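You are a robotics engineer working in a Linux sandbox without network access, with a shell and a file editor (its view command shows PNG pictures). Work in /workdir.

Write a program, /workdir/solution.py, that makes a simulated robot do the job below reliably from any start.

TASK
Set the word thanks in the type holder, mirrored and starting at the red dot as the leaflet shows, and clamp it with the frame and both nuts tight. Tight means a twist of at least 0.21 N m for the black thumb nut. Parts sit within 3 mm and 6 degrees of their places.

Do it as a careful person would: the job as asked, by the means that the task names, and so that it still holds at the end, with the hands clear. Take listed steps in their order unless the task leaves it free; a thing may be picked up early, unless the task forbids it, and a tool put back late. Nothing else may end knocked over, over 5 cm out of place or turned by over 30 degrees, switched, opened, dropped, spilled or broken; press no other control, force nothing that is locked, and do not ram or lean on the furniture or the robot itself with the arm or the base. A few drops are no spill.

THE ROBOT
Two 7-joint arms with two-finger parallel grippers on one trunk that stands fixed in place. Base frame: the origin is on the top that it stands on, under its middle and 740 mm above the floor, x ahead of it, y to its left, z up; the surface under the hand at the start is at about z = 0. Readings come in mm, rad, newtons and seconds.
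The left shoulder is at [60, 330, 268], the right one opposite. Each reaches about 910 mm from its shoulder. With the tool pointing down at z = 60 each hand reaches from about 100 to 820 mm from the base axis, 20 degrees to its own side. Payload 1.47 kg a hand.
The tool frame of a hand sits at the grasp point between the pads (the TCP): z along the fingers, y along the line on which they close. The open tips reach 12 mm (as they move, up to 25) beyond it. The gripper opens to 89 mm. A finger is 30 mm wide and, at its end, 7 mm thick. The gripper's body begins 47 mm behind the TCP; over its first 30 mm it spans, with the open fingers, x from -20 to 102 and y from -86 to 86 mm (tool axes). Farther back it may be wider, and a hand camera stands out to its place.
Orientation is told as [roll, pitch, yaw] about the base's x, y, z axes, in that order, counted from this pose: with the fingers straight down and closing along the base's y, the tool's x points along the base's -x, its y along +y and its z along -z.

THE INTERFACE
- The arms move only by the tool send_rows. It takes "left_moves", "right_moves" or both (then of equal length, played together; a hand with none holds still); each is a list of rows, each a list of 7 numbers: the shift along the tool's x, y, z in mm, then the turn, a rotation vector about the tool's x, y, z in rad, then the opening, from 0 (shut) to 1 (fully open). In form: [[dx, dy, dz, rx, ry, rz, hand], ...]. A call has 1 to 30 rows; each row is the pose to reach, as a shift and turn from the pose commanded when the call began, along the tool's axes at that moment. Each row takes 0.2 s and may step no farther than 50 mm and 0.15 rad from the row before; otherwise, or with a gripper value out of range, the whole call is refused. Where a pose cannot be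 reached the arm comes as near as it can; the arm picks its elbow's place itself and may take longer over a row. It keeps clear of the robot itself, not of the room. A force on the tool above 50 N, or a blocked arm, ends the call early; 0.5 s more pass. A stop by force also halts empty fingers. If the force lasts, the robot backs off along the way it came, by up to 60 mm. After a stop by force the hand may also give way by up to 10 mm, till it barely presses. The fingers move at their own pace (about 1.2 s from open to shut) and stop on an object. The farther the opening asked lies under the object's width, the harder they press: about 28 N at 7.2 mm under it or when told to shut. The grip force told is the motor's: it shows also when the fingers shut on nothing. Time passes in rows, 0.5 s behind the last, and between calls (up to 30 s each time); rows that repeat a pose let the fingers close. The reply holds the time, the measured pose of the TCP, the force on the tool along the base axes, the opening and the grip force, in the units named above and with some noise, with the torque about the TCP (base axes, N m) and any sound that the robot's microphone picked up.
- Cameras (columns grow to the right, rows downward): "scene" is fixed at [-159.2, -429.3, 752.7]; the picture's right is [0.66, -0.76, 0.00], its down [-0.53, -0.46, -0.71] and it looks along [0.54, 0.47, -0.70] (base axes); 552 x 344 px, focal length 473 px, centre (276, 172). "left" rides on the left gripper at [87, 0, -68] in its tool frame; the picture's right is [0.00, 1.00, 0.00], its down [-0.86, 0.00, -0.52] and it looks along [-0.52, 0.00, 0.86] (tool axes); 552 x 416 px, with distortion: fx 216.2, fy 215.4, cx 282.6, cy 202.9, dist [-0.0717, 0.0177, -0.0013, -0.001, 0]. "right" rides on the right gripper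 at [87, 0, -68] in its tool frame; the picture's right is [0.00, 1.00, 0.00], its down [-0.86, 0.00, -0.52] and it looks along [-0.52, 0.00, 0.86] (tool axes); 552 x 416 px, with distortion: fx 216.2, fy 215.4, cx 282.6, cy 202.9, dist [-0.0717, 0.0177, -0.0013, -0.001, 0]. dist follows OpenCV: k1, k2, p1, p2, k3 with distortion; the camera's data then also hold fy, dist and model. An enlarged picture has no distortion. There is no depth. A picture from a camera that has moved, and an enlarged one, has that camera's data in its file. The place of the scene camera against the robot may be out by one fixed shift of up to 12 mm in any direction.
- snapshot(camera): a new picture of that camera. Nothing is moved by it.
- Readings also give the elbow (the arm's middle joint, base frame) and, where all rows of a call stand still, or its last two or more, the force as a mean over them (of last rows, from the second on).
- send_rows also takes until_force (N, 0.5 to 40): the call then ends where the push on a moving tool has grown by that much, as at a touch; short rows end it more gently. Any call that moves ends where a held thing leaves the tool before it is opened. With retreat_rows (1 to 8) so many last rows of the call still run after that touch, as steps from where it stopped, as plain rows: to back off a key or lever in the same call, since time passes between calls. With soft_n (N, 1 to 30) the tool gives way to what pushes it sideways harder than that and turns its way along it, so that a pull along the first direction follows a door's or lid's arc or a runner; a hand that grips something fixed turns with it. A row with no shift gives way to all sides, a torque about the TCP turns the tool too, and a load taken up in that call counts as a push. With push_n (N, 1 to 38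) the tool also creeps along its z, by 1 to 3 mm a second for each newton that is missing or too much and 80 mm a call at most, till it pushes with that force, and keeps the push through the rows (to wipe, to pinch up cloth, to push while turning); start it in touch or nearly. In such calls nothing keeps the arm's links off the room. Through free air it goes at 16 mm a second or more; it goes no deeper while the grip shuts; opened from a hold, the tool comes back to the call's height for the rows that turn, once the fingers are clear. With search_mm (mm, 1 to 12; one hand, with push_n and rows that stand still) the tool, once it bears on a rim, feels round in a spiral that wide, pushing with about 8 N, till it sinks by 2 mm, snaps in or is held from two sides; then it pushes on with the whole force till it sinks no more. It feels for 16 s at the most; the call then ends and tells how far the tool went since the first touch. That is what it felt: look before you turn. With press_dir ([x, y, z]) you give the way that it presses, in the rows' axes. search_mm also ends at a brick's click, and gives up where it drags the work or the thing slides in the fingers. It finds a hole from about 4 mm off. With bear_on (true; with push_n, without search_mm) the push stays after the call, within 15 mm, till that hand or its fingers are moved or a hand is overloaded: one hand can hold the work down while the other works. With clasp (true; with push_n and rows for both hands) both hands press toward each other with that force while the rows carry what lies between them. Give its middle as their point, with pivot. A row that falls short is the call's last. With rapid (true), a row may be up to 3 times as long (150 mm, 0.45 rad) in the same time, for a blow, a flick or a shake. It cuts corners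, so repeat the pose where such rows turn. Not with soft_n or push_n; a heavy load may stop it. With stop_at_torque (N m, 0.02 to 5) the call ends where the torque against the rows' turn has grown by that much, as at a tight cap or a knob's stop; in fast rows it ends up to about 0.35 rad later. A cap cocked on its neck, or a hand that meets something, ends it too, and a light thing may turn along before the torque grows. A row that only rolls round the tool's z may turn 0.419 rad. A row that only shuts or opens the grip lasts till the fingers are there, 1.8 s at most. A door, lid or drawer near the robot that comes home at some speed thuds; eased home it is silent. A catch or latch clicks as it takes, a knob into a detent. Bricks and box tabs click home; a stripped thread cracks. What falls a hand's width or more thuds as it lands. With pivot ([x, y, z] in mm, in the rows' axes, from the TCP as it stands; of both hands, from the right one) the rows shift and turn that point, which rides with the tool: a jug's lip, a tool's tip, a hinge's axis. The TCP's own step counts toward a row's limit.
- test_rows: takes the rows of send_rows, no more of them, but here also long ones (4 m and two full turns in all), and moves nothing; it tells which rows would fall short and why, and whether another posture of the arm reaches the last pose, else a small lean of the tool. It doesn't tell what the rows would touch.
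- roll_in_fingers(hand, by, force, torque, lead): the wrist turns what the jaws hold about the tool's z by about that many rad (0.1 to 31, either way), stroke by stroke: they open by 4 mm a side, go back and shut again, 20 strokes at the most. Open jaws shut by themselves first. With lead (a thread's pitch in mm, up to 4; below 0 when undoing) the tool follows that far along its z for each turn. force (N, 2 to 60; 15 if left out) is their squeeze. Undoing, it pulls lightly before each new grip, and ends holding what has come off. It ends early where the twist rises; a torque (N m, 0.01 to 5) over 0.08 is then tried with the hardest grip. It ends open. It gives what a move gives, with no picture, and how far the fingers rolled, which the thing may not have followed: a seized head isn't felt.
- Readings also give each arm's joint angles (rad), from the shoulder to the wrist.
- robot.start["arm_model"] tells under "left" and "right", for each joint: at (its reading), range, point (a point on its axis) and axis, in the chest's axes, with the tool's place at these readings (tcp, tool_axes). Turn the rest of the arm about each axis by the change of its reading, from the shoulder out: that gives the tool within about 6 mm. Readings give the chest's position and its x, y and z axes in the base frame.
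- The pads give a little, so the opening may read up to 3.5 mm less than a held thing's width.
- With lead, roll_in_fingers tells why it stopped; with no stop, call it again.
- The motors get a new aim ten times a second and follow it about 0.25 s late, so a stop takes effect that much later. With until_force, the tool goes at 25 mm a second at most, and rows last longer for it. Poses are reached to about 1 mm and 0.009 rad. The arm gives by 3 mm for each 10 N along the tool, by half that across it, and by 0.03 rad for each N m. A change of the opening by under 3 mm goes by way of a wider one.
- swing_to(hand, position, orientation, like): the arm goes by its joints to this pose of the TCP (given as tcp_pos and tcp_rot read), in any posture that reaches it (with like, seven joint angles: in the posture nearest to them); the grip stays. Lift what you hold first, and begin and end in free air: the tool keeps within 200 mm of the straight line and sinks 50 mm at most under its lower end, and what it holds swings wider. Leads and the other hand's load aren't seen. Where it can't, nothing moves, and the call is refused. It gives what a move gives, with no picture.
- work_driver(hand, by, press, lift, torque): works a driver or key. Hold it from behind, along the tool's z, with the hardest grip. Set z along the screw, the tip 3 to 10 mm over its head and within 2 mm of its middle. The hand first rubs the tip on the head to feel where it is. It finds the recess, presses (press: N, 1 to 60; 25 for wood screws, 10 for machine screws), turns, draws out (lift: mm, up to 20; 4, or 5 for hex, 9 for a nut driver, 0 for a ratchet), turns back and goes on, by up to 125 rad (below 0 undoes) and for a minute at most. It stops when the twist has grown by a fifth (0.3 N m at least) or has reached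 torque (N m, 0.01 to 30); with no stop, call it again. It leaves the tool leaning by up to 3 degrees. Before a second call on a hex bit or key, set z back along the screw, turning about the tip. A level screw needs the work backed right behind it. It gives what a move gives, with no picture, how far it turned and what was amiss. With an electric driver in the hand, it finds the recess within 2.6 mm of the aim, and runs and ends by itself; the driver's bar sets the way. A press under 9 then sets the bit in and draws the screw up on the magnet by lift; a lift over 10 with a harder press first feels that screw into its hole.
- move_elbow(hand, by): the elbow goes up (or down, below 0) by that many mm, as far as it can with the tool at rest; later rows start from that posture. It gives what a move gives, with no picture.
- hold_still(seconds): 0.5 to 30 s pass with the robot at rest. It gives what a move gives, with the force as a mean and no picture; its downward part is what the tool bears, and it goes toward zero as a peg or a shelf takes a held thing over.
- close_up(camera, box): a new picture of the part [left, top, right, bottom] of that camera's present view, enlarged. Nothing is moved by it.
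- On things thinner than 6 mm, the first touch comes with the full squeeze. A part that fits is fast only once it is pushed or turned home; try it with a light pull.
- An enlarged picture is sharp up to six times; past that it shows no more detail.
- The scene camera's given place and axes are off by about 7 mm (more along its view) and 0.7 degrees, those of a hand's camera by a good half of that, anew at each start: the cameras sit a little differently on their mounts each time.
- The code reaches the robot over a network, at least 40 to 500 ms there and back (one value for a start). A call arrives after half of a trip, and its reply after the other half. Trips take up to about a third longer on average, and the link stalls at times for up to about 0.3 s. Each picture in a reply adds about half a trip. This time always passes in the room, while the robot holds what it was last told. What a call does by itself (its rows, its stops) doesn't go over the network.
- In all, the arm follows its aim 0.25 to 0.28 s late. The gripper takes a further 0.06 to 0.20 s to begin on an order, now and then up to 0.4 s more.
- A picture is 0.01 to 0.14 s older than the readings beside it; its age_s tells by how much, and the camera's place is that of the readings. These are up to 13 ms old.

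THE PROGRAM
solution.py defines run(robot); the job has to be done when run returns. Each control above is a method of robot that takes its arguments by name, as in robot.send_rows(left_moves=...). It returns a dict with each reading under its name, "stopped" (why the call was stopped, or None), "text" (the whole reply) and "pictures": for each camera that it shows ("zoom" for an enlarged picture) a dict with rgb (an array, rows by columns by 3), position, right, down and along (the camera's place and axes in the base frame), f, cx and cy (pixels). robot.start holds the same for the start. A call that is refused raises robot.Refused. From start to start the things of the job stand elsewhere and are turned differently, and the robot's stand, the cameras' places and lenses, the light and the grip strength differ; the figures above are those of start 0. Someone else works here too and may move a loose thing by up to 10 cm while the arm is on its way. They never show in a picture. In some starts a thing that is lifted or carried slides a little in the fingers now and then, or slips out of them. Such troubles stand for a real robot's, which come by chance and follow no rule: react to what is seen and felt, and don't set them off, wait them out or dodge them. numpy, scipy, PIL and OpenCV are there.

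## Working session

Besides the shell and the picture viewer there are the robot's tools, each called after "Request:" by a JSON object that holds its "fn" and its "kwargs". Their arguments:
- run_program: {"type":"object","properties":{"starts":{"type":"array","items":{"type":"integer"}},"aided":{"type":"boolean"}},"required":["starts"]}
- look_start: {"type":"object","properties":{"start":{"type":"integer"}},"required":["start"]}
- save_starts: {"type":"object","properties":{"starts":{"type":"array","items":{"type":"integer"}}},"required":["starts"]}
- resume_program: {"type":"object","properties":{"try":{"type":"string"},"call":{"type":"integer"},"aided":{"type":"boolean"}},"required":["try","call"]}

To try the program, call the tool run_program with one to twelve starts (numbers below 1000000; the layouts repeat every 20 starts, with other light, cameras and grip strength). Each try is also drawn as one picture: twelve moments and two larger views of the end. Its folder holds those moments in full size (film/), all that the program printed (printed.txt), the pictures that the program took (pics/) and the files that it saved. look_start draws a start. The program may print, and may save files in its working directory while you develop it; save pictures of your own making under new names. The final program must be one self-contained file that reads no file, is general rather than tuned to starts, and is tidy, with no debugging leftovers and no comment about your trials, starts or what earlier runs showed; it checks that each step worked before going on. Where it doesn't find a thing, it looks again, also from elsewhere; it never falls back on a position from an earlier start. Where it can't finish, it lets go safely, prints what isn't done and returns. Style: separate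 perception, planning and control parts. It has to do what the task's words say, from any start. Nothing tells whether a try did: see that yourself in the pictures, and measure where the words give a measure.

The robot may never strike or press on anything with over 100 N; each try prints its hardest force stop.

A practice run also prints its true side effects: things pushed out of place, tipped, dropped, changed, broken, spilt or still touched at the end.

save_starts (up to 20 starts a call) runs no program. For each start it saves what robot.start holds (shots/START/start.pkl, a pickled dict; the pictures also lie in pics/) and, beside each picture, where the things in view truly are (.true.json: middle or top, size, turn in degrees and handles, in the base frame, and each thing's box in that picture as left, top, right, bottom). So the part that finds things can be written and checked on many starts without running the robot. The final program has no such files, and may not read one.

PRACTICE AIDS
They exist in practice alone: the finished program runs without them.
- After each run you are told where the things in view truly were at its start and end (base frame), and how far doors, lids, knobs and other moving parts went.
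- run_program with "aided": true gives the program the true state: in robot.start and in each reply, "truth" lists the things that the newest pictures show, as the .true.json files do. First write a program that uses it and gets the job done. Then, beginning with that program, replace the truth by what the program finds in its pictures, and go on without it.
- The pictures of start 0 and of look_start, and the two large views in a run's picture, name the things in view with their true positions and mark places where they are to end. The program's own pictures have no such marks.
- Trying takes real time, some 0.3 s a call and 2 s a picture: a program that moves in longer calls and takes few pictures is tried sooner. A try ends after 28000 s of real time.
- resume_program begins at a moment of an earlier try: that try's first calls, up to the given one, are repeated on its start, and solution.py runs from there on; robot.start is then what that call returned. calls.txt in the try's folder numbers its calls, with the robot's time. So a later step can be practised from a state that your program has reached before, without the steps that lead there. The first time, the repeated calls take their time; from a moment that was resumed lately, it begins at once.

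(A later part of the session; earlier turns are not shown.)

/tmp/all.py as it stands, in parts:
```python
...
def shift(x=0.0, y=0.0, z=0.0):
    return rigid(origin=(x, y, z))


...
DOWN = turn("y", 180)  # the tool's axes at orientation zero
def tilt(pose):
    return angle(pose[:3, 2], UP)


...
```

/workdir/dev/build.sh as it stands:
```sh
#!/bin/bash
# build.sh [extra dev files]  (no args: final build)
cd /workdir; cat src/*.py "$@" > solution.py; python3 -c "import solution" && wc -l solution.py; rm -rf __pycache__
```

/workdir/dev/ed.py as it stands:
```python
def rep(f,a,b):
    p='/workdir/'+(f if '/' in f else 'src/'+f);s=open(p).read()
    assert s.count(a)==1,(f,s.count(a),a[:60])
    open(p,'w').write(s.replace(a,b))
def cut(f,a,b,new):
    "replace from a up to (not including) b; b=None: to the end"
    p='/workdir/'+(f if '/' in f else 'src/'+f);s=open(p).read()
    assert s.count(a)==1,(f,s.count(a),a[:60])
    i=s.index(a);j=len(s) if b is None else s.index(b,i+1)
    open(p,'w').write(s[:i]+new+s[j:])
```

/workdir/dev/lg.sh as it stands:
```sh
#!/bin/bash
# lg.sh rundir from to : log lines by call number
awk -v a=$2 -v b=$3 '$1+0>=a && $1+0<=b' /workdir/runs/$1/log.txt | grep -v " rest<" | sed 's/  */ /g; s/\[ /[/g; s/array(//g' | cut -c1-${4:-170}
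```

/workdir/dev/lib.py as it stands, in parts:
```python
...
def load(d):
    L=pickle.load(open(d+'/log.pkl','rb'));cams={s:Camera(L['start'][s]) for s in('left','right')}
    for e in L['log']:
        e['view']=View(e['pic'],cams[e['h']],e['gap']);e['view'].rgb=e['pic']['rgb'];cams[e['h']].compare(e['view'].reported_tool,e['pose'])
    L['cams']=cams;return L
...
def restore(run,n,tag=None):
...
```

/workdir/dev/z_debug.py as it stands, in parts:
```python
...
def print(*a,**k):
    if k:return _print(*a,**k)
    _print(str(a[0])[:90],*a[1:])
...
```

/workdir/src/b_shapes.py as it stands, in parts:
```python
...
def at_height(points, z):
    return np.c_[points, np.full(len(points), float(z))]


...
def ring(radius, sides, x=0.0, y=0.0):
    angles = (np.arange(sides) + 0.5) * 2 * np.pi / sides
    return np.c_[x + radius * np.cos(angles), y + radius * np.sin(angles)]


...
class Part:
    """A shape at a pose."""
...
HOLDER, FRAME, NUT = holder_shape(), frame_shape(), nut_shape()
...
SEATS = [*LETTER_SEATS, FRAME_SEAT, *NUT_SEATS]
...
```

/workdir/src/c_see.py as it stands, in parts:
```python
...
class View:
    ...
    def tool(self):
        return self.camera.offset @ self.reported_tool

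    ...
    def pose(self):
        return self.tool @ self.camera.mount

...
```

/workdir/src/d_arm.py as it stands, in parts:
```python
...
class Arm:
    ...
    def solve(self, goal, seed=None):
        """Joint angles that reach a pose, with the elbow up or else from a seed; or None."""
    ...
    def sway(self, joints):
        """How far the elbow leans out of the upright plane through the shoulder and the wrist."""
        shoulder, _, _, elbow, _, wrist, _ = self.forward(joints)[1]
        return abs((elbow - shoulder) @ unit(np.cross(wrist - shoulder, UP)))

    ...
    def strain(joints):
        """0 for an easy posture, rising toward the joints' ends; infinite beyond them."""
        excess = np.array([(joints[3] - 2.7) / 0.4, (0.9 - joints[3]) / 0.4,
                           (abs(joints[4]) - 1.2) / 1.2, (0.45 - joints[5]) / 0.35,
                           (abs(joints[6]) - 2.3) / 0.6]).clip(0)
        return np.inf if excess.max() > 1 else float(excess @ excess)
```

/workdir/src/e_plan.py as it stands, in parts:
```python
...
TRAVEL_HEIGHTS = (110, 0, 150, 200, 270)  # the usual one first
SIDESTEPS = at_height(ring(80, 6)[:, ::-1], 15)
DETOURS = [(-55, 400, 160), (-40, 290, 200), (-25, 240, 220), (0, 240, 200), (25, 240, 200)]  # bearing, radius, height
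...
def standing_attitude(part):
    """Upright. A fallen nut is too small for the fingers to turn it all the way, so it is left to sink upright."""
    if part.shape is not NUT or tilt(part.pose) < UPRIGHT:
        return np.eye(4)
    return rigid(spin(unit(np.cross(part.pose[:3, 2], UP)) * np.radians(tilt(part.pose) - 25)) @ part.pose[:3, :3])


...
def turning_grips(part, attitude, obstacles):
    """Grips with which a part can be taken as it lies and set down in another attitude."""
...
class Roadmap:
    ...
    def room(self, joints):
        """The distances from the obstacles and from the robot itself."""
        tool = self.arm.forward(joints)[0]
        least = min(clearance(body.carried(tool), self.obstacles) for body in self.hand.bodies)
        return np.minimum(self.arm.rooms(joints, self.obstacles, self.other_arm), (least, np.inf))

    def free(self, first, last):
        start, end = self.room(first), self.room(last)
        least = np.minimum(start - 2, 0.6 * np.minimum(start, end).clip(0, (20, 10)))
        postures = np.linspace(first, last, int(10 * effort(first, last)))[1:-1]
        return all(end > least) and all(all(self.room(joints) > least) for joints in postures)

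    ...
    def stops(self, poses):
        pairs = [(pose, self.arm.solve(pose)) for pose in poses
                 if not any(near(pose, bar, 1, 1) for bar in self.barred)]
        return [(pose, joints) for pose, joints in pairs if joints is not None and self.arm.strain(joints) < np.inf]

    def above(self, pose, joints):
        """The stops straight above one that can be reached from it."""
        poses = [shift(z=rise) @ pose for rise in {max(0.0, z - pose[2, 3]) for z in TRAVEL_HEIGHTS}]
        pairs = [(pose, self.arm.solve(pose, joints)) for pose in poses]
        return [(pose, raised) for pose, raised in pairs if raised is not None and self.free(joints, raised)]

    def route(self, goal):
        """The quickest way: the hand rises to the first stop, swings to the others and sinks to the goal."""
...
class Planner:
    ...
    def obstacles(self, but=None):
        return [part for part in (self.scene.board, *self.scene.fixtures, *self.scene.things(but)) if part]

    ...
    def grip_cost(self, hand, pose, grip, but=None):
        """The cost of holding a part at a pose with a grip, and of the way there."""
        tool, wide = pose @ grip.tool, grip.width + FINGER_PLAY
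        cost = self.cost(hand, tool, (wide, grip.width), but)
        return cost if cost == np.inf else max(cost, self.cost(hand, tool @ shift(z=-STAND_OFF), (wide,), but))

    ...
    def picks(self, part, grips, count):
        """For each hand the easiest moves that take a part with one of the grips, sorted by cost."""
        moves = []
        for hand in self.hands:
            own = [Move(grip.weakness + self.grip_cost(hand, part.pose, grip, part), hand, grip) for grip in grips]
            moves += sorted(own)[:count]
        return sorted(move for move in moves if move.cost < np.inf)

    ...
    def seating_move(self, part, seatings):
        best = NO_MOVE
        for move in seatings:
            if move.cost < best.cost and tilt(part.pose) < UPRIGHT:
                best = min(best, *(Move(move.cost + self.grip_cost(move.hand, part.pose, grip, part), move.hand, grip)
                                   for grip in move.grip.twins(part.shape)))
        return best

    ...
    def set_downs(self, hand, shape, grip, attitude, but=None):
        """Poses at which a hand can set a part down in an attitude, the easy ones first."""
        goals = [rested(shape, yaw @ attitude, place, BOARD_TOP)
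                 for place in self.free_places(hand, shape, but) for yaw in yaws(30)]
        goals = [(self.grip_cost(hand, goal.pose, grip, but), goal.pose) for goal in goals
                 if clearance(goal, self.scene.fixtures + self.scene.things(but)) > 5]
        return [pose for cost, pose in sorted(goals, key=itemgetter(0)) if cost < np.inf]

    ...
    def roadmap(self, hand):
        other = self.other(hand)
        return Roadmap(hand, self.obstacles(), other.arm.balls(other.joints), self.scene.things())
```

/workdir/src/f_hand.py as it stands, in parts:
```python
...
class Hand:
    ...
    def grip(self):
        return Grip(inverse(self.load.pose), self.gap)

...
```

```bash
cd /workdir; grep -E "SEE inspect|PLAN|SETB|TRUTH|SEE measure_load" runs/038_start88/log.txt | cut -c1-200 | head -30
```

```text
548 TRUTH black thumb nut [359. -53.  15.] yaw -110.0 tilt 180
560 PLAN nut [354.8 -53.   14.8] right cost 2.29 w 27.1 weak 0.79 tooltilt 15 (array([ 398.3, -147.9,   23.8]), 100) cpu 5.2
566   SEE inspect nut 0.86 [360.6 -52.4  21.9 175.7  39.3   0. ] tilt 180.0 cpu 0.1 ('err', array([ 1.6,  0.6, -0.1]))
585   SEE measure_load nut 0.77 [ -4.7   0.1  18.  178.8   0.  -20.9] tilt 166.7 cpu 0.4 ('err', array([0.1, 0.4, 0. ]))
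589 TRUTH black thumb nut [ 399. -152.   22.] yaw 0.0 tilt 90
592   SEE inspect nut 0.76 [ 398.3 -144.    21.5   69.    69.5  -69. ] tilt 90.0 cpu 0.3 ('err', array([-0.6,  1. , -0.5]))
592 PLAN nut [ 398.4 -151.    21.5] right cost 1.81 w 27.1 weak 0.02 tooltilt 0 (array([359.2, -97.7,  12.2]), 25) cpu 5.4
597   SEE inspect nut 0.74 [ 398.4 -142.8   21.5   69.1   69.4  -69.1] tilt 90.0 cpu 0.2 ('err', array([-0.5,  2.2, -0.5]))
615   SEE measure_load nut 0.87 [ -14.7    0.    19.7  129.1   -0.  -125.4] tilt 91.7 cpu 0.4 ('err', array([-0.7,  0.9,  0.1]))
618 TRUTH black thumb nut [359. -98.  15.] yaw -135.0 tilt 0
621   SEE inspect nut 0.89 [359.5 -98.6   7.9  -0.   -0.    0.4] tilt 0.0 cpu 0.1 ('err', array([ 0.5, -0.6, -0.1]))
621 PLAN nut [359.5 -98.6  14.9] right cost 0.78 w 27.1 weak 0.00 tooltilt 0 None cpu 3.3
621 SETBACK no free way for the right hand
621 PLAN nut [359.5 -98.6  14.9] right cost 0.79 w 27.1 weak 0.00 tooltilt 0 None cpu 3.5
621 SETBACK no free way for the right hand
621 PLAN nut [359.5 -98.6  14.9] right cost 0.81 w 27.1 weak 0.00 tooltilt 0 None cpu 3.4
621 SETBACK no free way for the right hand
621 PLAN nut [359.5 -98.6  14.9] right cost 0.83 w 27.1 weak 0.00 tooltilt 0 None cpu 3.7
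621 SETBACK no free way for the right hand
621 PLAN nut [359.5 -98.6  14.9] right cost 0.84 w 27.1 weak 0.00 tooltilt 0 None cpu 3.5
621 SETBACK no free way for the right hand
621 PLAN nut [359.5 -98.6  14.9] right cost 0.86 w 27.1 weak 0.00 tooltilt 0 None cpu 3.7
621 SETBACK no free way for the right hand
621 PLAN nut [359.5 -98.6  14.9] right cost 0.88 w 27.1 weak 0.00 tooltilt 0 None cpu 4.6
621 SETBACK no free way for the right hand
621 PLAN nut [359.5 -98.6  14.9] right cost 0.88 w 27.1 weak 0.00 tooltilt 0 None cpu 5.4
621 SETBACK no free way for the right hand
621 PLAN nut [359.5 -98.6  14.9] right cost 0.89 w 27.1 weak 0.00 tooltilt 0 None cpu 5.4
621 SETBACK no free way for the right hand
621 PLAN nut [359.5 -98.6  14.9] right cost 0.91 w 27.1 weak 0.00 tooltilt 0 None cpu 5.3
```

```bash
cd /workdir; dev/lg.sh 038_start88 604 621 170 | grep -v -E "PLAN|SETBACK" | tail -18; cd dev; cat > t_way.py <<'E'
from lib import *
D=pickle.load(open('/workdir/runs/038_start88/states.pkl','rb'))
j,S=restore('038_start88',621,'no free way');h=j.hands[1];R=j.planner.roadmap(h)
print(h.joints,h.arm.solve(h.aim),h.arm.sway(h.joints),h.aim[:3,3],h.aim[:3,2],S['goal'][:3,3],R.room(h.joints),h.arm.strain(h.joints))
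for z in TRAVEL_HEIGHTS:
    p=shift(z=max(0,z-h.aim[2,3]))@h.aim;q=h.arm.solve(p,h.joints);print(z,q,R.room(q),R.free(h.joints,q))
g=R.stops([S['goal']]);print(g and g[0][1],len(R.above(*g[0])))
for p,q in R.above(h.aim,h.joints):
  print(p[2,3],np.array([R.room(x) for x in np.linspace(q,g[0][1],12)]).T)
E
python3 t_way.py
```

```text
604 1080 move<pick r [398.7 -160. 63.3] F [0.5 0.5 -0.2] Tz 0.03 gap 26.9 27.5 
605 1087 follow<travel r [376.9 -111.1 63.4] F [0.1 0.1 -0.2] Tz -0.02 gap 26.9 27.8 
606 1089 follow<travel r [344.1 -59.1 62.9] F [0.1 0.4 -0.4] Tz -0.01 gap 26.9 27.6 
607 1092 follow<travel r [301.3 -13. 74. ] F [-0.2 0.6 -0.4] Tz 0.01 gap 26.9 27.6 
608 1094 follow<travel r [283.8 -28.1 62.6] F [0.6 -0.6 0.2] Tz 0.01 gap 26.9 28.1 
609 1096 follow<travel r [275.4 -44.4 62.6] F [0.3 -0.2 -0.4] Tz 0.03 gap 26.9 28.2 
610 1098 follow<travel r [279.1 -43.6 63. ] F [-0.6 0.2 -0.4] Tz 0.04 gap 26.9 28.2 
611 1101 follow<travel r [306.5 -38.2 72.7] F [1.3 0.5 -0.5] Tz 0.02 gap 26.9 27.7 
612 1103 follow<travel r [354.1 -86. 57.1] F [0.5 -0.8 0.1] Tz 0.0 gap 26.9 28.2 
613 1104 follow<travel r [364.3 -107.5 57.3] F [-0.4 -0.2 -1.1] Tz -0.03 gap 26.9 28.4 
615 SEE measure_load nut 0.87 [-14.7 0. 19.7 129.1 -0. -125.4] tilt 91.7 cpu 0.4 ('err', [-0.7, 0.9, 0.1]))
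616 1108 feel<put_down r [364.3 -107.4 38.6] F [-0.6 -0.3 -0.1] Tz 0.0 gap 26.9 27.6 
617 1110 feel<put_down r [365.5 -107.6 33.6] F [0.6 -1. 0.7] Tz 0.02 gap 26.9 27.9 stopped in row 9 (right hand): touch
618 TRUTH black thumb nut [359. -98. 15.] yaw -135.0 tilt 0
618 1112 set_gap<release r [364.5 -107.7 33.6] F [0.2 0.4 0. ] Tz 0.0 gap 39.3 0.0 
619 1113 move<release r [396.8 -162.6 63.4] F [-1.1 -0.4 0.3] Tz 0.03 gap 39.3 0.1 
621 SEE inspect nut 0.89 [359.5 -98.6 7.9 -0. -0. 0.4] tilt 0.0 cpu 0.1 ('err', [0.5, -0.6, -0.1]))
[ 0.02  0.49 -0.05  2.17  0.9   1.43 -2.75] [-0.04  0.49  0.    2.18  0.89  1.41 -2.74] 6.395425164255222 [ 397.51 -162.36   63.21] [-0.46  0.78 -0.42] [ 290.46 -413.57  220.  ] [  2.88 150.68] 0.572544444444445
110 [ 0.01  0.37 -0.06  2.19  0.88  1.5  -2.68] [-22.13 150.68] False
0 [ 0.02  0.5  -0.06  2.17  0.9   1.43 -2.75] [  2.47 150.68] True
150 [ 0.01  0.28 -0.07  2.2   0.87  1.56 -2.61] [-57.32 150.68] False
200 [ 0.01  0.17 -0.08  2.18  0.86  1.64 -2.52] [-61.5  150.68] False
270 [ 0.    0.06 -0.09  2.12  0.86  1.76 -2.39] [-102.4   150.68] False
[-0.35 -0.83  0.    2.73  0.    1.24 -1.05] 2
63.21265366279895 [[  2.47 -12.93 -37.18 -42.63 -50.61 -35.42 -11.52  14.93  30.    30.    30.    30.  ]
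 [150.68 150.68 150.68 150.68 150.65 147.17 140.46 133.37 126.29 119.26 108.8   98.16]]
```

```bash
cd /workdir/dev; cat > t_way2.py <<'E'
from lib import *
j,S=restore('038_start88',592,'plan');P=j.planner;part=S['part'];seat=SEATS[S['seat']];a=standing_attitude(part)
seatings=P.seatings(seat,part)
for m in P.picks(part,list(turning_grips(part,a,P.obstacles(part))),3):
    G=P.set_downs(m.hand,NUT,m.grip,a,part)[:12]
    print(m.hand.side,'%.2f'%m.cost,round(tilt(part.pose@m.grip.tool@DOWN)),np.array([P.grip_cost(m.hand,g,m.grip,part) for g in G]),np.array([P.seating_move(Part(NUT,g),seatings).cost for g in G[:6]]))
j,S=restore('038_start88',621,'no free way');h=j.hands[1];R=j.planner.roadmap(h)
for st in np.r_[SIDESTEPS,at_height(ring(110,6),0)]:
    s=R.stops([shift(*st)@h.aim]);print(st,s and (R.room(s[0][1]),R.free(h.joints,s[0][1])))
E
python3 t_way2.py
```

```text
right 0.30 0 [1.59 1.62 1.82 1.82 1.93 2.2 ] [ inf  inf 1.31 1.52 1.55 1.46]
right 0.39 0 [] []
right 0.49 8 [1.45 1.47 1.51 1.51 1.53 1.57 1.64 1.71 1.76 1.79 1.88 1.9 ] [ inf 1.51 1.47  inf 1.52 1.52]
left 0.65 0 [1.69 1.7  1.75 1.92 1.95 2.26] [1.2  1.86 1.25 1.43 1.3  1.43]
left 0.82 0 [] []
left 0.82 8 [1.48 1.5  1.52 1.56 1.57 1.67 1.74 1.8  1.95 2.1  2.27 2.81] [1.74 1.43 1.86 1.54 1.43 1.3 ]
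[40.   69.28 15.  ] (array([-23.88, 150.68]), False)
[80.  0. 15.] (array([-19.93, 150.68]), False)
[ 40.   -69.28  15.  ] (array([-25.48, 150.68]), False)
[-40.   -69.28  15.  ] (array([ 10.  , 150.68]), True)
[-80.  -0.  15.] (array([ 10.72, 141.01]), True)
[-40.    69.28  15.  ] (array([  9.63, 150.68]), True)
[95.26 55.    0.  ] (array([-31.78, 150.68]), False)
[  0. 110.   0.] (array([  5.23, 150.68]), True)
[-95.26  55.     0.  ] (array([ 23.  , 135.97]), True)
[-95.26 -55.     0.  ] (array([ 25.8 , 136.52]), True)
[  -0. -110.    0.] (array([-30.17, 150.68]), False)
[ 95.26 -55.     0.  ] (array([-28.25, 150.68]), False)
```

```bash
cd /workdir; python3 - <<'E'
exec(open('/workdir/dev/ed.py').read())
rep('e_plan.py','SIDESTEPS = at_height(ring(80, 6)[:, ::-1], 15)','SIDESTEPS = at_height(np.r_[ring(80, 6)[:, ::-1], ring(180, 6)], 15)')
E
cd dev; cat > t_way2.py <<'E'
from lib import *
import time
j,S=restore('038_start88',621,'no free way');h=j.hands[1];R=j.planner.roadmap(h);t=time.time()
print([p[:3,3] for p,q in R.route(S['goal'])],time.time()-t)
E
python3 t_way2.py; grep -c "no free way" ../runs/03[2-6]*/log.txt | grep -v ":0"
```

```text
[array([ 397.51, -162.36,   63.21]), array([241.63, -72.36,  78.21]), array([ 290.46, -413.57,  220.  ])] 0.839205265045166
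../runs/032_start60/log.txt:2
../runs/032_start66/log.txt:2
../runs/034_start99/log.txt:1
../runs/035_start63/log.txt:1
```

```bash
cd /workdir; dev/build.sh dev/z_debug.py; cp -r src bak/src_039
```

```text
2242 solution.py
```

Request:
{"fn": "run_program", "kwargs": {"starts": [105,112,113,114,115,117,118,119,106,107]}}

```text
start 105: the program ran to its end; ended at 1174 s after 579 calls; force stops 0; side effects: none; picture: runs/039_start105/film.png
truly, at the start (base frame, mm): type holder middle [209.0, -113.0, 28.0], turned -120.0 degrees; letter t type middle [385.0, 96.0, 25.0], turned 144.0 degrees; letter h type middle [339.0, -250.0, 25.0], turned -156.0 degrees; letter a type middle [294.0, 117.0, 25.0], turned -36.0 degrees; letter n type middle [251.0, -304.0, 25.0], turned 60.0 degrees; letter k type middle [360.0, 158.0, 25.0], turned 47.0 degrees; letter s type middle [414.0, 246.0, 17.0], turned -91.0 degrees; blue clamp frame middle [455.0, -110.0, 21.0], turned -90.0 degrees; black thumb nut middle [390.0, -255.0, 15.0], turned 106.0 degrees; black thumb nut middle [365.0, -347.0, 15.0], turned 81.0 degrees; leaflet middle [635.0, -125.0, 133.0], turned -91.0 degrees; type project board middle [370.0, -110.0, 9.0], turned -90.0 degrees
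truly, at the end (base frame, mm): type holder middle [207.0, -112.0, 28.0], turned -121.0 degrees; letter t type middle [179.0, -157.0, 33.0], turned -121.0 degrees; letter h type middle [190.0, -139.0, 34.0], turned -121.0 degrees; letter a type middle [202.0, -119.0, 35.0], turned -121.0 degrees; letter n type middle [213.0, -101.0, 36.0], turned 59.0 degrees; letter k type middle [224.0, -83.0, 37.0], turned -121.0 degrees; letter s type middle [233.0, -68.0, 38.0], turned -121.0 degrees; blue clamp frame middle [206.0, -113.0, 33.0], turned -121.0 degrees; black thumb nut middle [155.0, -198.0, 39.0], turned -129.0 degrees; black thumb nut middle [258.0, -26.0, 46.0], turned 113.0 degrees
The word is set and clamped.

start 112: the program ran to its end; ended at 1125 s after 639 calls; force stops 0; side effects: none; picture: runs/039_start112/film.png
truly, at the start (base frame, mm): type holder middle [215.0, 25.0, 28.0], turned -96.0 degrees; letter t type middle [372.0, 137.0, 25.0], turned -109.0 degrees; letter h type middle [331.0, -177.0, 25.0], turned -77.0 degrees; letter a type middle [261.0, 208.0, 25.0], turned -103.0 degrees; letter n type middle [218.0, -243.0, 22.0], turned 116.0 degrees; letter k type middle [395.0, 350.0, 17.0], turned 155.0 degrees; letter s type middle [275.0, 322.0, 17.0], turned -103.0 degrees; blue clamp frame middle [458.0, -17.0, 21.0], turned -89.0 degrees; black thumb nut middle [439.0, -190.0, 15.0], turned 14.0 degrees; black thumb nut middle [378.0, -278.0, 15.0], turned 105.0 degrees; leaflet middle [635.0, -10.0, 133.0], turned -90.0 degrees; type project board middle [373.0, -18.0, 9.0], turned -89.0 degrees
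truly, at the end (base frame, mm): type holder middle [210.0, 26.0, 27.0], turned -95.0 degrees; letter t type middle [204.0, -26.0, 34.0], turned -95.0 degrees; letter h type middle [206.0, -6.0, 34.0], turned 85.0 degrees; letter a type middle [208.0, 18.0, 34.0], turned -95.0 degrees; letter n type middle [210.0, 40.0, 35.0], turned 85.0 degrees; letter k type middle [212.0, 61.0, 35.0], turned -95.0 degrees; letter s type middle [214.0, 79.0, 35.0], turned 85.0 degrees; blue clamp frame middle [209.0, 27.0, 32.0], turned -95.0 degrees; black thumb nut middle [200.0, -74.0, 40.0], turned 78.0 degrees; black thumb nut middle [217.0, 126.0, 43.0], turned 165.0 degrees
The word is set and clamped.

start 113: the program ran to its end; ended at 1035 s after 597 calls; force stops 0; side effects: none; picture: runs/039_start113/film.png
truly, at the start (base frame, mm): type holder middle [239.0, 105.0, 30.0], turned 139.0 degrees; letter t type middle [381.0, 262.0, 25.0], turned -58.0 degrees; letter h type middle [202.0, -61.0, 25.0], turned 76.0 degrees; letter a type middle [317.0, 294.0, 25.0], turned 51.0 degrees; letter n type middle [303.0, -143.0, 25.0], turned -159.0 degrees; letter k type middle [388.0, 339.0, 25.0], turned 13.0 degrees; letter s type middle [207.0, 448.0, 17.0], turned -109.0 degrees; blue clamp frame middle [405.0, 90.0, 21.0], turned -90.0 degrees; black thumb nut middle [380.0, -103.0, 15.0], turned 66.0 degrees; black thumb nut middle [381.0, -182.0, 15.0], turned 8.0 degrees; leaflet middle [588.0, 70.0, 133.0], turned -91.0 degrees; type project board middle [320.0, 90.0, 9.0], turned -90.0 degrees
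truly, at the end (base frame, mm): type holder middle [237.0, 105.0, 30.0], turned 139.0 degrees; letter t type middle [198.0, 140.0, 37.0], turned 139.0 degrees; letter h type middle [214.0, 126.0, 37.0], turned -41.0 degrees; letter a type middle [231.0, 111.0, 37.0], turned 139.0 degrees; letter n type middle [247.0, 96.0, 37.0], turned -41.0 degrees; letter k type middle [262.0, 83.0, 37.0], turned 139.0 degrees; letter s type middle [276.0, 71.0, 37.0], turned 139.0 degrees; blue clamp frame middle [237.0, 105.0, 34.0], turned -41.0 degrees; black thumb nut middle [162.0, 171.0, 44.0], turned 74.0 degrees; black thumb nut middle [313.0, 40.0, 44.0], turned 73.0 degrees
Setback: the letter A has slipped out of the fingers.
The word is set and clamped.

start 114: the program ran to its end; ended at 1375 s after 760 calls; force stops 0; side effects: none; picture: runs/039_start114/film.png
truly, at the start (base frame, mm): type holder middle [220.0, -108.0, 29.0], turned -57.0 degrees; letter t type middle [395.0, 107.0, 25.0], turned 83.0 degrees; letter h type middle [272.0, -259.0, 25.0], turned 6.0 degrees; letter a type middle [187.0, 132.0, 11.0], turned 163.0 degrees; letter n type middle [277.0, -310.0, 25.0], turned 171.0 degrees; letter k type middle [424.0, 145.0, 25.0], turned -94.0 degrees; letter s type middle [201.0, 195.0, 8.0], turned -34.0 degrees; blue clamp frame middle [455.0, -110.0, 21.0], turned -90.0 degrees; black thumb nut middle [383.0, -216.0, 15.0], turned -133.0 degrees; black thumb nut middle [358.0, -280.0, 15.0], turned 50.0 degrees; leaflet middle [629.0, -47.0, 133.0], turned -89.0 degrees; type project board middle [370.0, -110.0, 9.0], turned -90.0 degrees
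truly, at the end (base frame, mm): type holder middle [216.0, -111.0, 29.0], turned -58.0 degrees; letter t type middle [244.0, -156.0, 39.0], turned -58.0 degrees; letter h type middle [232.0, -138.0, 38.0], turned 122.0 degrees; letter a type middle [220.0, -118.0, 37.0], turned -58.0 degrees; letter n type middle [208.0, -100.0, 36.0], turned -58.0 degrees; letter k type middle [197.0, -83.0, 35.0], turned -58.0 degrees; letter s type middle [187.0, -67.0, 34.0], turned 122.0 degrees; blue clamp frame middle [215.0, -111.0, 34.0], turned -58.0 degrees; black thumb nut middle [269.0, -196.0, 48.0], turned -123.0 degrees; black thumb nut middle [162.0, -27.0, 39.0], turned 57.0 degrees
Setback: the letter N does not sit in its place.
Setback: the nut does not sit in the fingers as it should.
The word is set and clamped.

start 115: the program ran to its end; ended at 1330 s after 684 calls; force stops 0; side effects: none; picture: runs/039_start115/film.png
truly, at the start (base frame, mm): type holder middle [280.0, 40.0, 30.0], turned -90.0 degrees; letter t type middle [341.0, 167.0, 25.0], turned 50.0 degrees; letter h type middle [320.0, -125.0, 25.0], turned 30.0 degrees; letter a type middle [218.0, 233.0, 25.0], turned 28.0 degrees; letter n type middle [324.0, -335.0, 17.0], turned -125.0 degrees; letter k type middle [377.0, 290.0, 25.0], turned -63.0 degrees; letter s type middle [195.0, 306.0, 25.0], turned 92.0 degrees; blue clamp frame middle [405.0, 40.0, 21.0], turned -90.0 degrees; black thumb nut middle [378.0, -165.0, 15.0], turned 163.0 degrees; black thumb nut middle [373.0, -270.0, 11.0], turned 50.0 degrees; leaflet middle [584.0, 78.0, 133.0], turned -89.0 degrees; type project board middle [320.0, 40.0, 9.0], turned -90.0 degrees
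truly, at the end (base frame, mm): type holder middle [281.0, 38.0, 30.0], turned -90.0 degrees; letter t type middle [280.0, -15.0, 37.0], turned -90.0 degrees; letter h type middle [280.0, 6.0, 37.0], turned 90.0 degrees; letter a type middle [281.0, 30.0, 37.0], turned -90.0 degrees; letter n type middle [281.0, 51.0, 37.0], turned -91.0 degrees; letter k type middle [281.0, 72.0, 37.0], turned -91.0 degrees; letter s type middle [281.0, 90.0, 37.0], turned -91.0 degrees; blue clamp frame middle [281.0, 38.0, 34.0], turned -91.0 degrees; black thumb nut middle [280.0, -62.0, 44.0], turned 176.0 degrees; black thumb nut middle [281.0, 138.0, 44.0], turned -125.0 degrees
Setback: the letter A has slipped out of the fingers.
The word is set and clamped.

start 117: the program ran to its end; ended at 944 s after 517 calls; force stops 0; side effects: none; picture: runs/039_start117/film.png
truly, at the start (base frame, mm): type holder middle [187.0, -2.0, 30.0], turned 55.0 degrees; letter t type middle [329.0, 173.0, 25.0], turned 179.0 degrees; letter h type middle [252.0, -171.0, 25.0], turned 168.0 degrees; letter a type middle [269.0, 150.0, 25.0], turned 73.0 degrees; letter n type middle [195.0, -262.0, 25.0], turned 25.0 degrees; letter k type middle [308.0, 341.0, 17.0], turned -62.0 degrees; letter s type middle [292.0, 229.0, 25.0], turned -47.0 degrees; blue clamp frame middle [401.0, -18.0, 21.0], turned -91.0 degrees; black thumb nut middle [299.0, -242.0, 15.0], turned 174.0 degrees; black thumb nut middle [338.0, -293.0, 15.0], turned 40.0 degrees; leaflet middle [585.0, -10.0, 133.0], turned -90.0 degrees; type project board middle [316.0, -16.0, 9.0], turned -91.0 degrees
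truly, at the end (base frame, mm): type holder middle [187.0, -2.0, 29.0], turned 55.0 degrees; letter t type middle [217.0, 41.0, 37.0], turned 55.0 degrees; letter h type middle [205.0, 24.0, 37.0], turned -125.0 degrees; letter a type middle [192.0, 4.0, 37.0], turned 55.0 degrees; letter n type middle [179.0, -13.0, 37.0], turned 55.0 degrees; letter k type middle [167.0, -30.0, 37.0], turned 55.0 degrees; letter s type middle [157.0, -45.0, 37.0], turned 55.0 degrees; blue clamp frame middle [186.0, -2.0, 34.0], turned -125.0 degrees; black thumb nut middle [130.0, -84.0, 44.0], turned 139.0 degrees; black thumb nut middle [244.0, 80.0, 44.0], turned 82.0 degrees
Setback: the letter T is no longer where it was.
The word is set and clamped.

start 118: the program ran to its end; ended at 1414 s after 693 calls; force stops 0; side effects: none; picture: runs/039_start118/film.png
truly, at the start (base frame, mm): type holder middle [220.0, -23.0, 30.0], turned 87.0 degrees; letter t type middle [290.0, 184.0, 25.0], turned -172.0 degrees; letter h type middle [177.0, -216.0, 25.0], turned 45.0 degrees; letter a type middle [183.0, 211.0, 25.0], turned -169.0 degrees; letter n type middle [227.0, -340.0, 17.0], turned 164.0 degrees; letter k type middle [288.0, 283.0, 25.0], turned 83.0 degrees; letter s type middle [97.0, 234.0, 8.0], turned -162.0 degrees; blue clamp frame middle [355.0, -10.0, 21.0], turned -90.0 degrees; black thumb nut middle [297.0, -154.0, 15.0], turned 147.0 degrees; black thumb nut middle [313.0, -244.0, 15.0], turned 108.0 degrees; leaflet middle [538.0, -62.0, 133.0], turned -89.0 degrees; type project board middle [270.0, -10.0, 9.0], turned -90.0 degrees
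truly, at the end (base frame, mm): type holder middle [220.0, -21.0, 30.0], turned 87.0 degrees; letter t type middle [222.0, 31.0, 37.0], turned 87.0 degrees; letter h type middle [221.0, 10.0, 37.0], turned -93.0 degrees; letter a type middle [220.0, -13.0, 37.0], turned 87.0 degrees; letter n type middle [218.0, -35.0, 37.0], turned -93.0 degrees; letter k type middle [218.0, -55.0, 37.0], turned 87.0 degrees; letter s type middle [216.0, -73.0, 37.0], turned 87.0 degrees; blue clamp frame middle [220.0, -21.0, 34.0], turned -93.0 degrees; black thumb nut middle [214.0, -121.0, 44.0], turned 111.0 degrees; black thumb nut middle [225.0, 78.0, 44.0], turned 112.0 degrees
The word is set and clamped.

start 119: the program ran to its end; ended at 2118 s after 1136 calls; force stops 0; side effects: none; picture: runs/039_start119/film.png
truly, at the start (base frame, mm): type holder middle [182.0, 84.0, 30.0], turned 50.0 degrees; letter t type middle [324.0, 294.0, 25.0], turned 125.0 degrees; letter h type middle [106.0, -69.0, 21.0], turned 117.0 degrees; letter a type middle [137.0, 229.0, 25.0], turned -58.0 degrees; letter n type middle [116.0, -154.0, 23.0], turned -100.0 degrees; letter k type middle [272.0, 363.0, 25.0], turned 102.0 degrees; letter s type middle [172.0, 349.0, 25.0], turned -171.0 degrees; blue clamp frame middle [355.0, 90.0, 21.0], turned -90.0 degrees; black thumb nut middle [265.0, -104.0, 15.0], turned 86.0 degrees; black thumb nut middle [241.0, -201.0, 15.0], turned 167.0 degrees; leaflet middle [542.0, 100.0, 133.0], turned -90.0 degrees; type project board middle [270.0, 90.0, 9.0], turned -90.0 degrees
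truly, at the end (base frame, mm): type holder middle [183.0, 85.0, 29.0], turned 49.0 degrees; letter t type middle [217.0, 125.0, 37.0], turned 49.0 degrees; letter h type middle [203.0, 109.0, 37.0], turned 49.0 degrees; letter a type middle [188.0, 91.0, 37.0], turned 49.0 degrees; letter n type middle [174.0, 75.0, 37.0], turned -131.0 degrees; letter k type middle [161.0, 59.0, 37.0], turned 49.0 degrees; letter s type middle [149.0, 46.0, 37.0], turned -131.0 degrees; blue clamp frame middle [183.0, 85.0, 34.0], turned 49.0 degrees; black thumb nut middle [248.0, 160.0, 44.0], turned 73.0 degrees; black thumb nut middle [117.0, 9.0, 44.0], turned -139.0 degrees
Setback: the letter K has slipped out of the fingers.
Setback: the letter K has slipped out of the fingers.
Setback: the frame has slipped out of the fingers.
The word is set and clamped.

start 106: the program ran to its end; ended at 1270 s after 717 calls; force stops 0; side effects: none; picture: runs/039_start106/film.png
truly, at the start (base frame, mm): type holder middle [244.0, 63.0, 30.0], turned 105.0 degrees; letter t type middle [345.0, 127.0, 25.0], turned -102.0 degrees; letter h type middle [144.0, -124.0, 12.0], turned -9.0 degrees; letter a type middle [189.0, 241.0, 25.0], turned 134.0 degrees; letter n type middle [273.0, -252.0, 25.0], turned 76.0 degrees; letter k type middle [375.0, 299.0, 25.0], turned 38.0 degrees; letter s type middle [308.0, 311.0, 25.0], turned -174.0 degrees; blue clamp frame middle [405.0, 40.0, 21.0], turned -90.0 degrees; black thumb nut middle [350.0, -58.0, 15.0], turned 90.0 degrees; black thumb nut middle [338.0, -179.0, 15.0], turned 148.0 degrees; leaflet middle [585.0, 40.0, 133.0], turned -90.0 degrees; type project board middle [320.0, 40.0,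 9.0], turned -90.0 degrees
truly, at the end (base frame, mm): type holder middle [244.0, 62.0, 30.0], turned 105.0 degrees; letter t type middle [230.0, 113.0, 37.0], turned 105.0 degrees; letter h type middle [235.0, 93.0, 37.0], turned 105.0 degrees; letter a type middle [242.0, 71.0, 37.0], turned 105.0 degrees; letter n type middle [247.0, 50.0, 37.0], turned 105.0 degrees; letter k type middle [253.0, 30.0, 37.0], turned 105.0 degrees; letter s type middle [257.0, 12.0, 37.0], turned 105.0 degrees; blue clamp frame middle [243.0, 62.0, 34.0], turned -75.0 degrees; black thumb nut middle [270.0, -34.0, 44.0], turned 69.0 degrees; black thumb nut middle [218.0, 159.0, 44.0], turned -171.0 degrees
Setback: the letter T is no longer where it was.
Setback: the letter K has slipped out of the fingers.
Setback: the letter K has slipped out of the fingers.
Setback: the letter K has slipped out of the fingers.
The word is set and clamped.

start 107: the program ran to its end; ended at 1242 s after 718 calls; force stops 0; side effects: none; picture: runs/039_start107/film.png
truly, at the start (base frame, mm): type holder middle [327.0, -31.0, 30.0], turned -91.0 degrees; letter t type middle [370.0, 173.0, 25.0], turned 94.0 degrees; letter h type middle [267.0, -185.0, 25.0], turned -13.0 degrees; letter a type middle [250.0, 57.0, 25.0], turned -79.0 degrees; letter n type middle [231.0, -245.0, 25.0], turned 54.0 degrees; letter k type middle [373.0, 248.0, 25.0], turned -179.0 degrees; letter s type middle [195.0, 249.0, 8.0], turned -44.0 degrees; blue clamp frame middle [452.0, -32.0, 21.0], turned -91.0 degrees; black thumb nut middle [389.0, -111.0, 15.0], turned -175.0 degrees; black thumb nut middle [367.0, -273.0, 15.0], turned -14.0 degrees; type project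 board middle [367.0, -31.0, 9.0], turned -91.0 degrees; leaflet middle [635.0, -10.0, 133.0], turned -90.0 degrees
truly, at the end (base frame, mm): type holder middle [325.0, -33.0, 30.0], turned -91.0 degrees; letter t type middle [324.0, -86.0, 37.0], turned -91.0 degrees; letter h type middle [324.0, -65.0, 37.0], turned -91.0 degrees; letter a type middle [324.0, -41.0, 37.0], turned -91.0 degrees; letter n type middle [325.0, -20.0, 37.0], turned 89.0 degrees; letter k type middle [325.0, 1.0, 37.0], turned -91.0 degrees; letter s type middle [325.0, 19.0, 37.0], turned 89.0 degrees; blue clamp frame middle [324.0, -34.0, 34.0], turned -91.0 degrees; black thumb nut middle [326.0, 67.0, 44.0], turned -157.0 degrees; black thumb nut middle [323.0, -133.0, 44.0], turned -6.0 degrees
Setback: the letter A is no longer where it was.
Setback: the letter A has slipped out of the fingers.
Setback: the right hand's move ended early (stopped (right hand): the held thing left the 
Setback: the letter N has slipped out of the fingers.
The word is set and clamped.
```

```bash
cd /workdir; for r in runs/039_*; do echo == $r; grep -E "SETB|TRUTH|leant|thud" $r/log.txt | grep -v "TRUTH.*\(37\.\|34\.\|44\.\|50\.\|45\.\)\] yaw.*tilt 0" | cut -c1-170 | grep -E "SETB|leant|thud|tilt [1-9][0-9]" | head -20; done; cat dev/sum.py
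```

```text
== runs/039_start105
== runs/039_start106
45 SETBACK the letter T is no longer where it was
282 SETBACK the letter K has slipped out of the fingers
283 SETBACK the left hand's move ended early (stopped in row 1 (left hand): the held thing left the tool; the commanded pose is now the measured one)
318 SETBACK the letter K has slipped out of the fingers
348 SETBACK the letter K has slipped out of the fingers
== runs/039_start107
111 SETBACK the letter A is no longer where it was
142 SETBACK the letter A has slipped out of the fingers
143 SETBACK the right hand's move ended early (stopped (right hand): the held thing left the tool; the commanded pose is now the measured one)
278 SETBACK the letter N has slipped out of the fingers
279 SETBACK the left hand's move ended early (stopped in row 3 (left hand): the held thing left the tool; the commanded pose is now the measured one)
== runs/039_start112
== runs/039_start113
122 SETBACK the letter A has slipped out of the fingers
== runs/039_start114
294 SETBACK the letter N does not sit in its place
569 SETBACK the nut does not sit in the fingers as it should
== runs/039_start115
146 SETBACK the letter A has slipped out of the fingers
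== runs/039_start117
46 SETBACK the letter T is no longer where it was
== runs/039_start118
== runs/039_start119
327 SETBACK the letter K has slipped out of the fingers
366 SETBACK the letter K has slipped out of the fingers
367 SETBACK the right hand's move ended early (stopped in row 1 (right hand): the held thing left the tool; the commanded pose is now the measured one)
563 SETBACK the frame has slipped out of the fingers
import sys,glob,re,collections
# sum.py RUNPREFIX : one line per run + setbacks
for d in sorted(glob.glob('/workdir/runs/'+sys.argv[1]+'*'),key=lambda d:int(d.split('start')[1])):
    L=open(d+'/log.txt').read().split('\n');m=collections.defaultdict(list);g=0;pl=[];tw=[]
    for l in L:
        w=l.split()
        if len(w)>3 and w[1]=='SEE':
            q=float(re.search(r' (-?\d\.\d\d) ',l).group(1))
            if w[2] in('inspect','measure_load','measure_holder','sees'):m[w[2].split('_')[-1][:3]+':'+w[3][0]].append((q,w[0]))
        x=re.search(r'gap [\d.]+ ([\d.]+)',l)
        if x:g=max(g,float(x.group(1)))
        if ' PLAN ' in l:pl.append((w[3] if w[2]=='letter' else w[2][0])+('' if ' None ' in l else '*'))
    print(d.split('_')[-1],'grip',g,''.join(pl),' '.join('%s %.2f@%s'%(k,*min(v)) for k,v in m.items() if min(v)[0]<.7))
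    for l in L:
        if 'SETBACK' in l or 'sound' in l or 'heard' in l or 'Error' in l:print('   ',re.sub(' +',' ',l)[:200])
```

View /workdir/runs/039_start114/film.png

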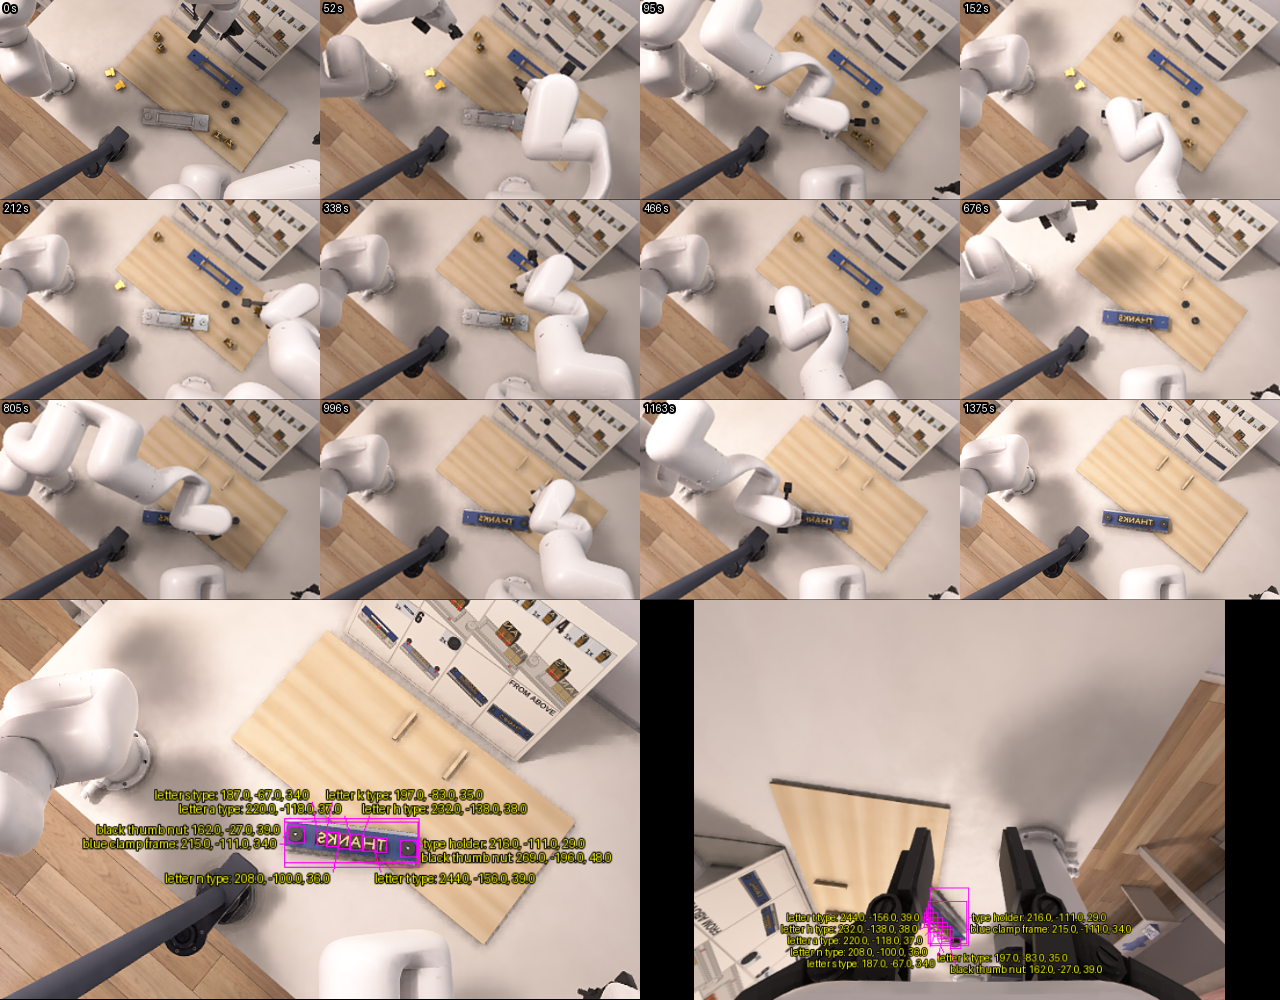

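```bash
cd /workdir; python3 dev/sum.py 039 | grep -v "^  "; dev/lg.sh 039_start106 272 283 150 | grep -v SEE; dev/lg.sh 039_start106 300 350 150 | grep -E "PLAN|pick|follow|SETB|inspect"; for r in runs/039_*; do echo $r $(grep -B1 "screw" $r/log.txt | grep -E "screw" | awk '{for(i=1;i<=NF;i++){if($i=="Tz")t=$(i+1); if($i=="gap")g=$(i+2)}; if($0~/torque/)printf "%s(%s) ",t,g}'); done
```

```text
start105 grip 28.8 THANKSfnn 
start106 grip 28.7 TTH*HA*ANKKKKSfnn see:l 0.02@45
start107 grip 28.5 THAAA*A*A*ANNKS*S*Sfnnn see:l 0.00@111
start112 grip 27.6 THAN*NKS*Sfnn 
start113 grip 28.6 THAANKSfnn loa:f 0.56@287
start114 grip 28.8 THS*S*N*A*A*ANKSfnnn loa:n 0.21@569
start115 grip 21.7 THA*AANNKS*Sfnn*nn see:n 0.66@496 loa:n 0.66@509
start117 grip 28.5 TTHAN*NKSfnn see:l 0.00@46
start118 grip 28.7 THA*AN*N*NKS*S*S*S*S*Sfnn ins:l 0.10@287
start119 grip 28.6 TH*H*HA*AN*NK*KKS*S*S*Sffnn*n 
272 418 travel<approach l [367.4 295.6 118.5] F [-0.5 -0.1 0.2] Tz 0.0 gap 34.4 0.1 [-0. 2.8 -2.4] 
275 422 feel<reach_in l [367.7 294.3 76.1] F [0.1 -0.2 -0.4] Tz 0.04 gap 34.4 0.0 
278 426 feel<reach_in l [367.8 294.3 48.9] F [-0.3 0.6 -0.2] Tz -0.01 gap 34.4 0.0 
280 428 set_gap<pick l [367.9 294.2 49.1] F [0.4 0.1 0.3] Tz -0.01 gap 22.0 27.7 
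281 429 move<pick l [368.8 293.9 70.7] F [0.9 -0.2 -1.6] Tz 0.02 gap 22.0 27.8 
282 434 follow<travel l [365.6 215.9 70.8] F [0.5 0.5 0.5] Tz -0.05 gap 10.7 0.0 
282 SETBACK the letter K has slipped out of the fingers
283 435 move<let_go l [365.5 216.2 70.6] F [0.4 -1.3 0.1] Tz -0.03 gap 10.7 0.0 stopped in row 1 (left hand): the held thing left the tool
283 SETBACK the left hand's move ended early (stopped in row 1 (left hand): the held thing left the tool; the commanded pose is now the measured one)
302 PLAN letter K [375.4 255.3 24.5] left cost 0.43 w 22.0 weak 0.00 tooltilt 0 None cpu 0.3
308 SEE inspect letter K 0.97 [374.3 255.2 7.8 0. -0. 49.2] tilt 0.0 cpu 0.3
316 478 set_gap<pick l [368.7 248.5 48.9] F [-0.2 0.3 1.1] Tz 0.0 gap 21.8 28.1 
317 480 move<pick l [368.9 248.3 70.7] F [-0.1 -0.6 -2.2] Tz 0.05 gap 21.8 28.2 
318 486 follow<travel l [355.1 169.7 71. ] F [-0.1 -0.1 0.3] Tz -0.02 gap 9.3 0.1 stopped in row 8 (left hand): the held thing left the tool
318 SETBACK the letter K has slipped out of the fingers
331 SEE inspect frame 0.88 [405.4 37.9 18. -0. -0. 90. ] tilt 0.0 cpu 0.4
335 PLAN letter K [366.6 210.5 24.7] left cost 0.50 w 22.0 weak 0.00 tooltilt 0 None cpu 0.3
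340 SEE inspect letter K 0.97 [367.1 213.7 7.8 0. -0. 57.6] tilt 0.0 cpu 0.3
346 532 set_gap<pick l [362.3 205.9 48.6] F [0.8 -0.3 -0.5] Tz 0.03 gap 21.9 28.7 
347 533 move<pick l [362.7 206.3 70.7] F [-0.2 -0.2 -0.5] Tz 0.0 gap 21.5 0.9 
348 537 follow<travel l [362.4 206.5 70.3] F [-0.9 0. 0.2] Tz -0.02 gap 10.0 0.1 stopped in row 1 (left hand): the held thing left the tool
348 SETBACK the letter K has slipped out of the fingers
runs/039_start105 -0.06(11.3) -0.18(27.8) -0.08(11.1) -0.02(27.8)
runs/039_start106 -0.1(14.2) -0.01(27.9) -0.14(13.7) -0.07(28.1)
runs/039_start107 -0.13(10.6) -0.11(27.9) -0.12(11.1) -0.1(27.6)
runs/039_start112 -0.13(10.6) -0.17(26.7) -0.12(10.9) 0.0(26.4)
runs/039_start113 0.09(16.3) -0.22(27.5) -0.1(16.5) -0.3(27.8)
runs/039_start114 -0.1(16.2) 0.04(27.7) -0.11(16.3) -0.06(27.8)
runs/039_start115 -0.11(10.2) -0.05(11.1) -0.01(20.9) -0.13(10.3) -0.03(11.7) 0.02(11.4) 0.03(21.2)
runs/039_start117 -0.12(16.0) -0.11(27.6) -0.11(15.8) -0.17(27.9)
runs/039_start118 -0.1(15.9) 0.04(28.0) -0.08(16.7) -0.04(28.4)
runs/039_start119 -0.03(13.7) -0.1(28.2) 0.01(15.1) -0.04(13.4) -0.08(27.8)
```

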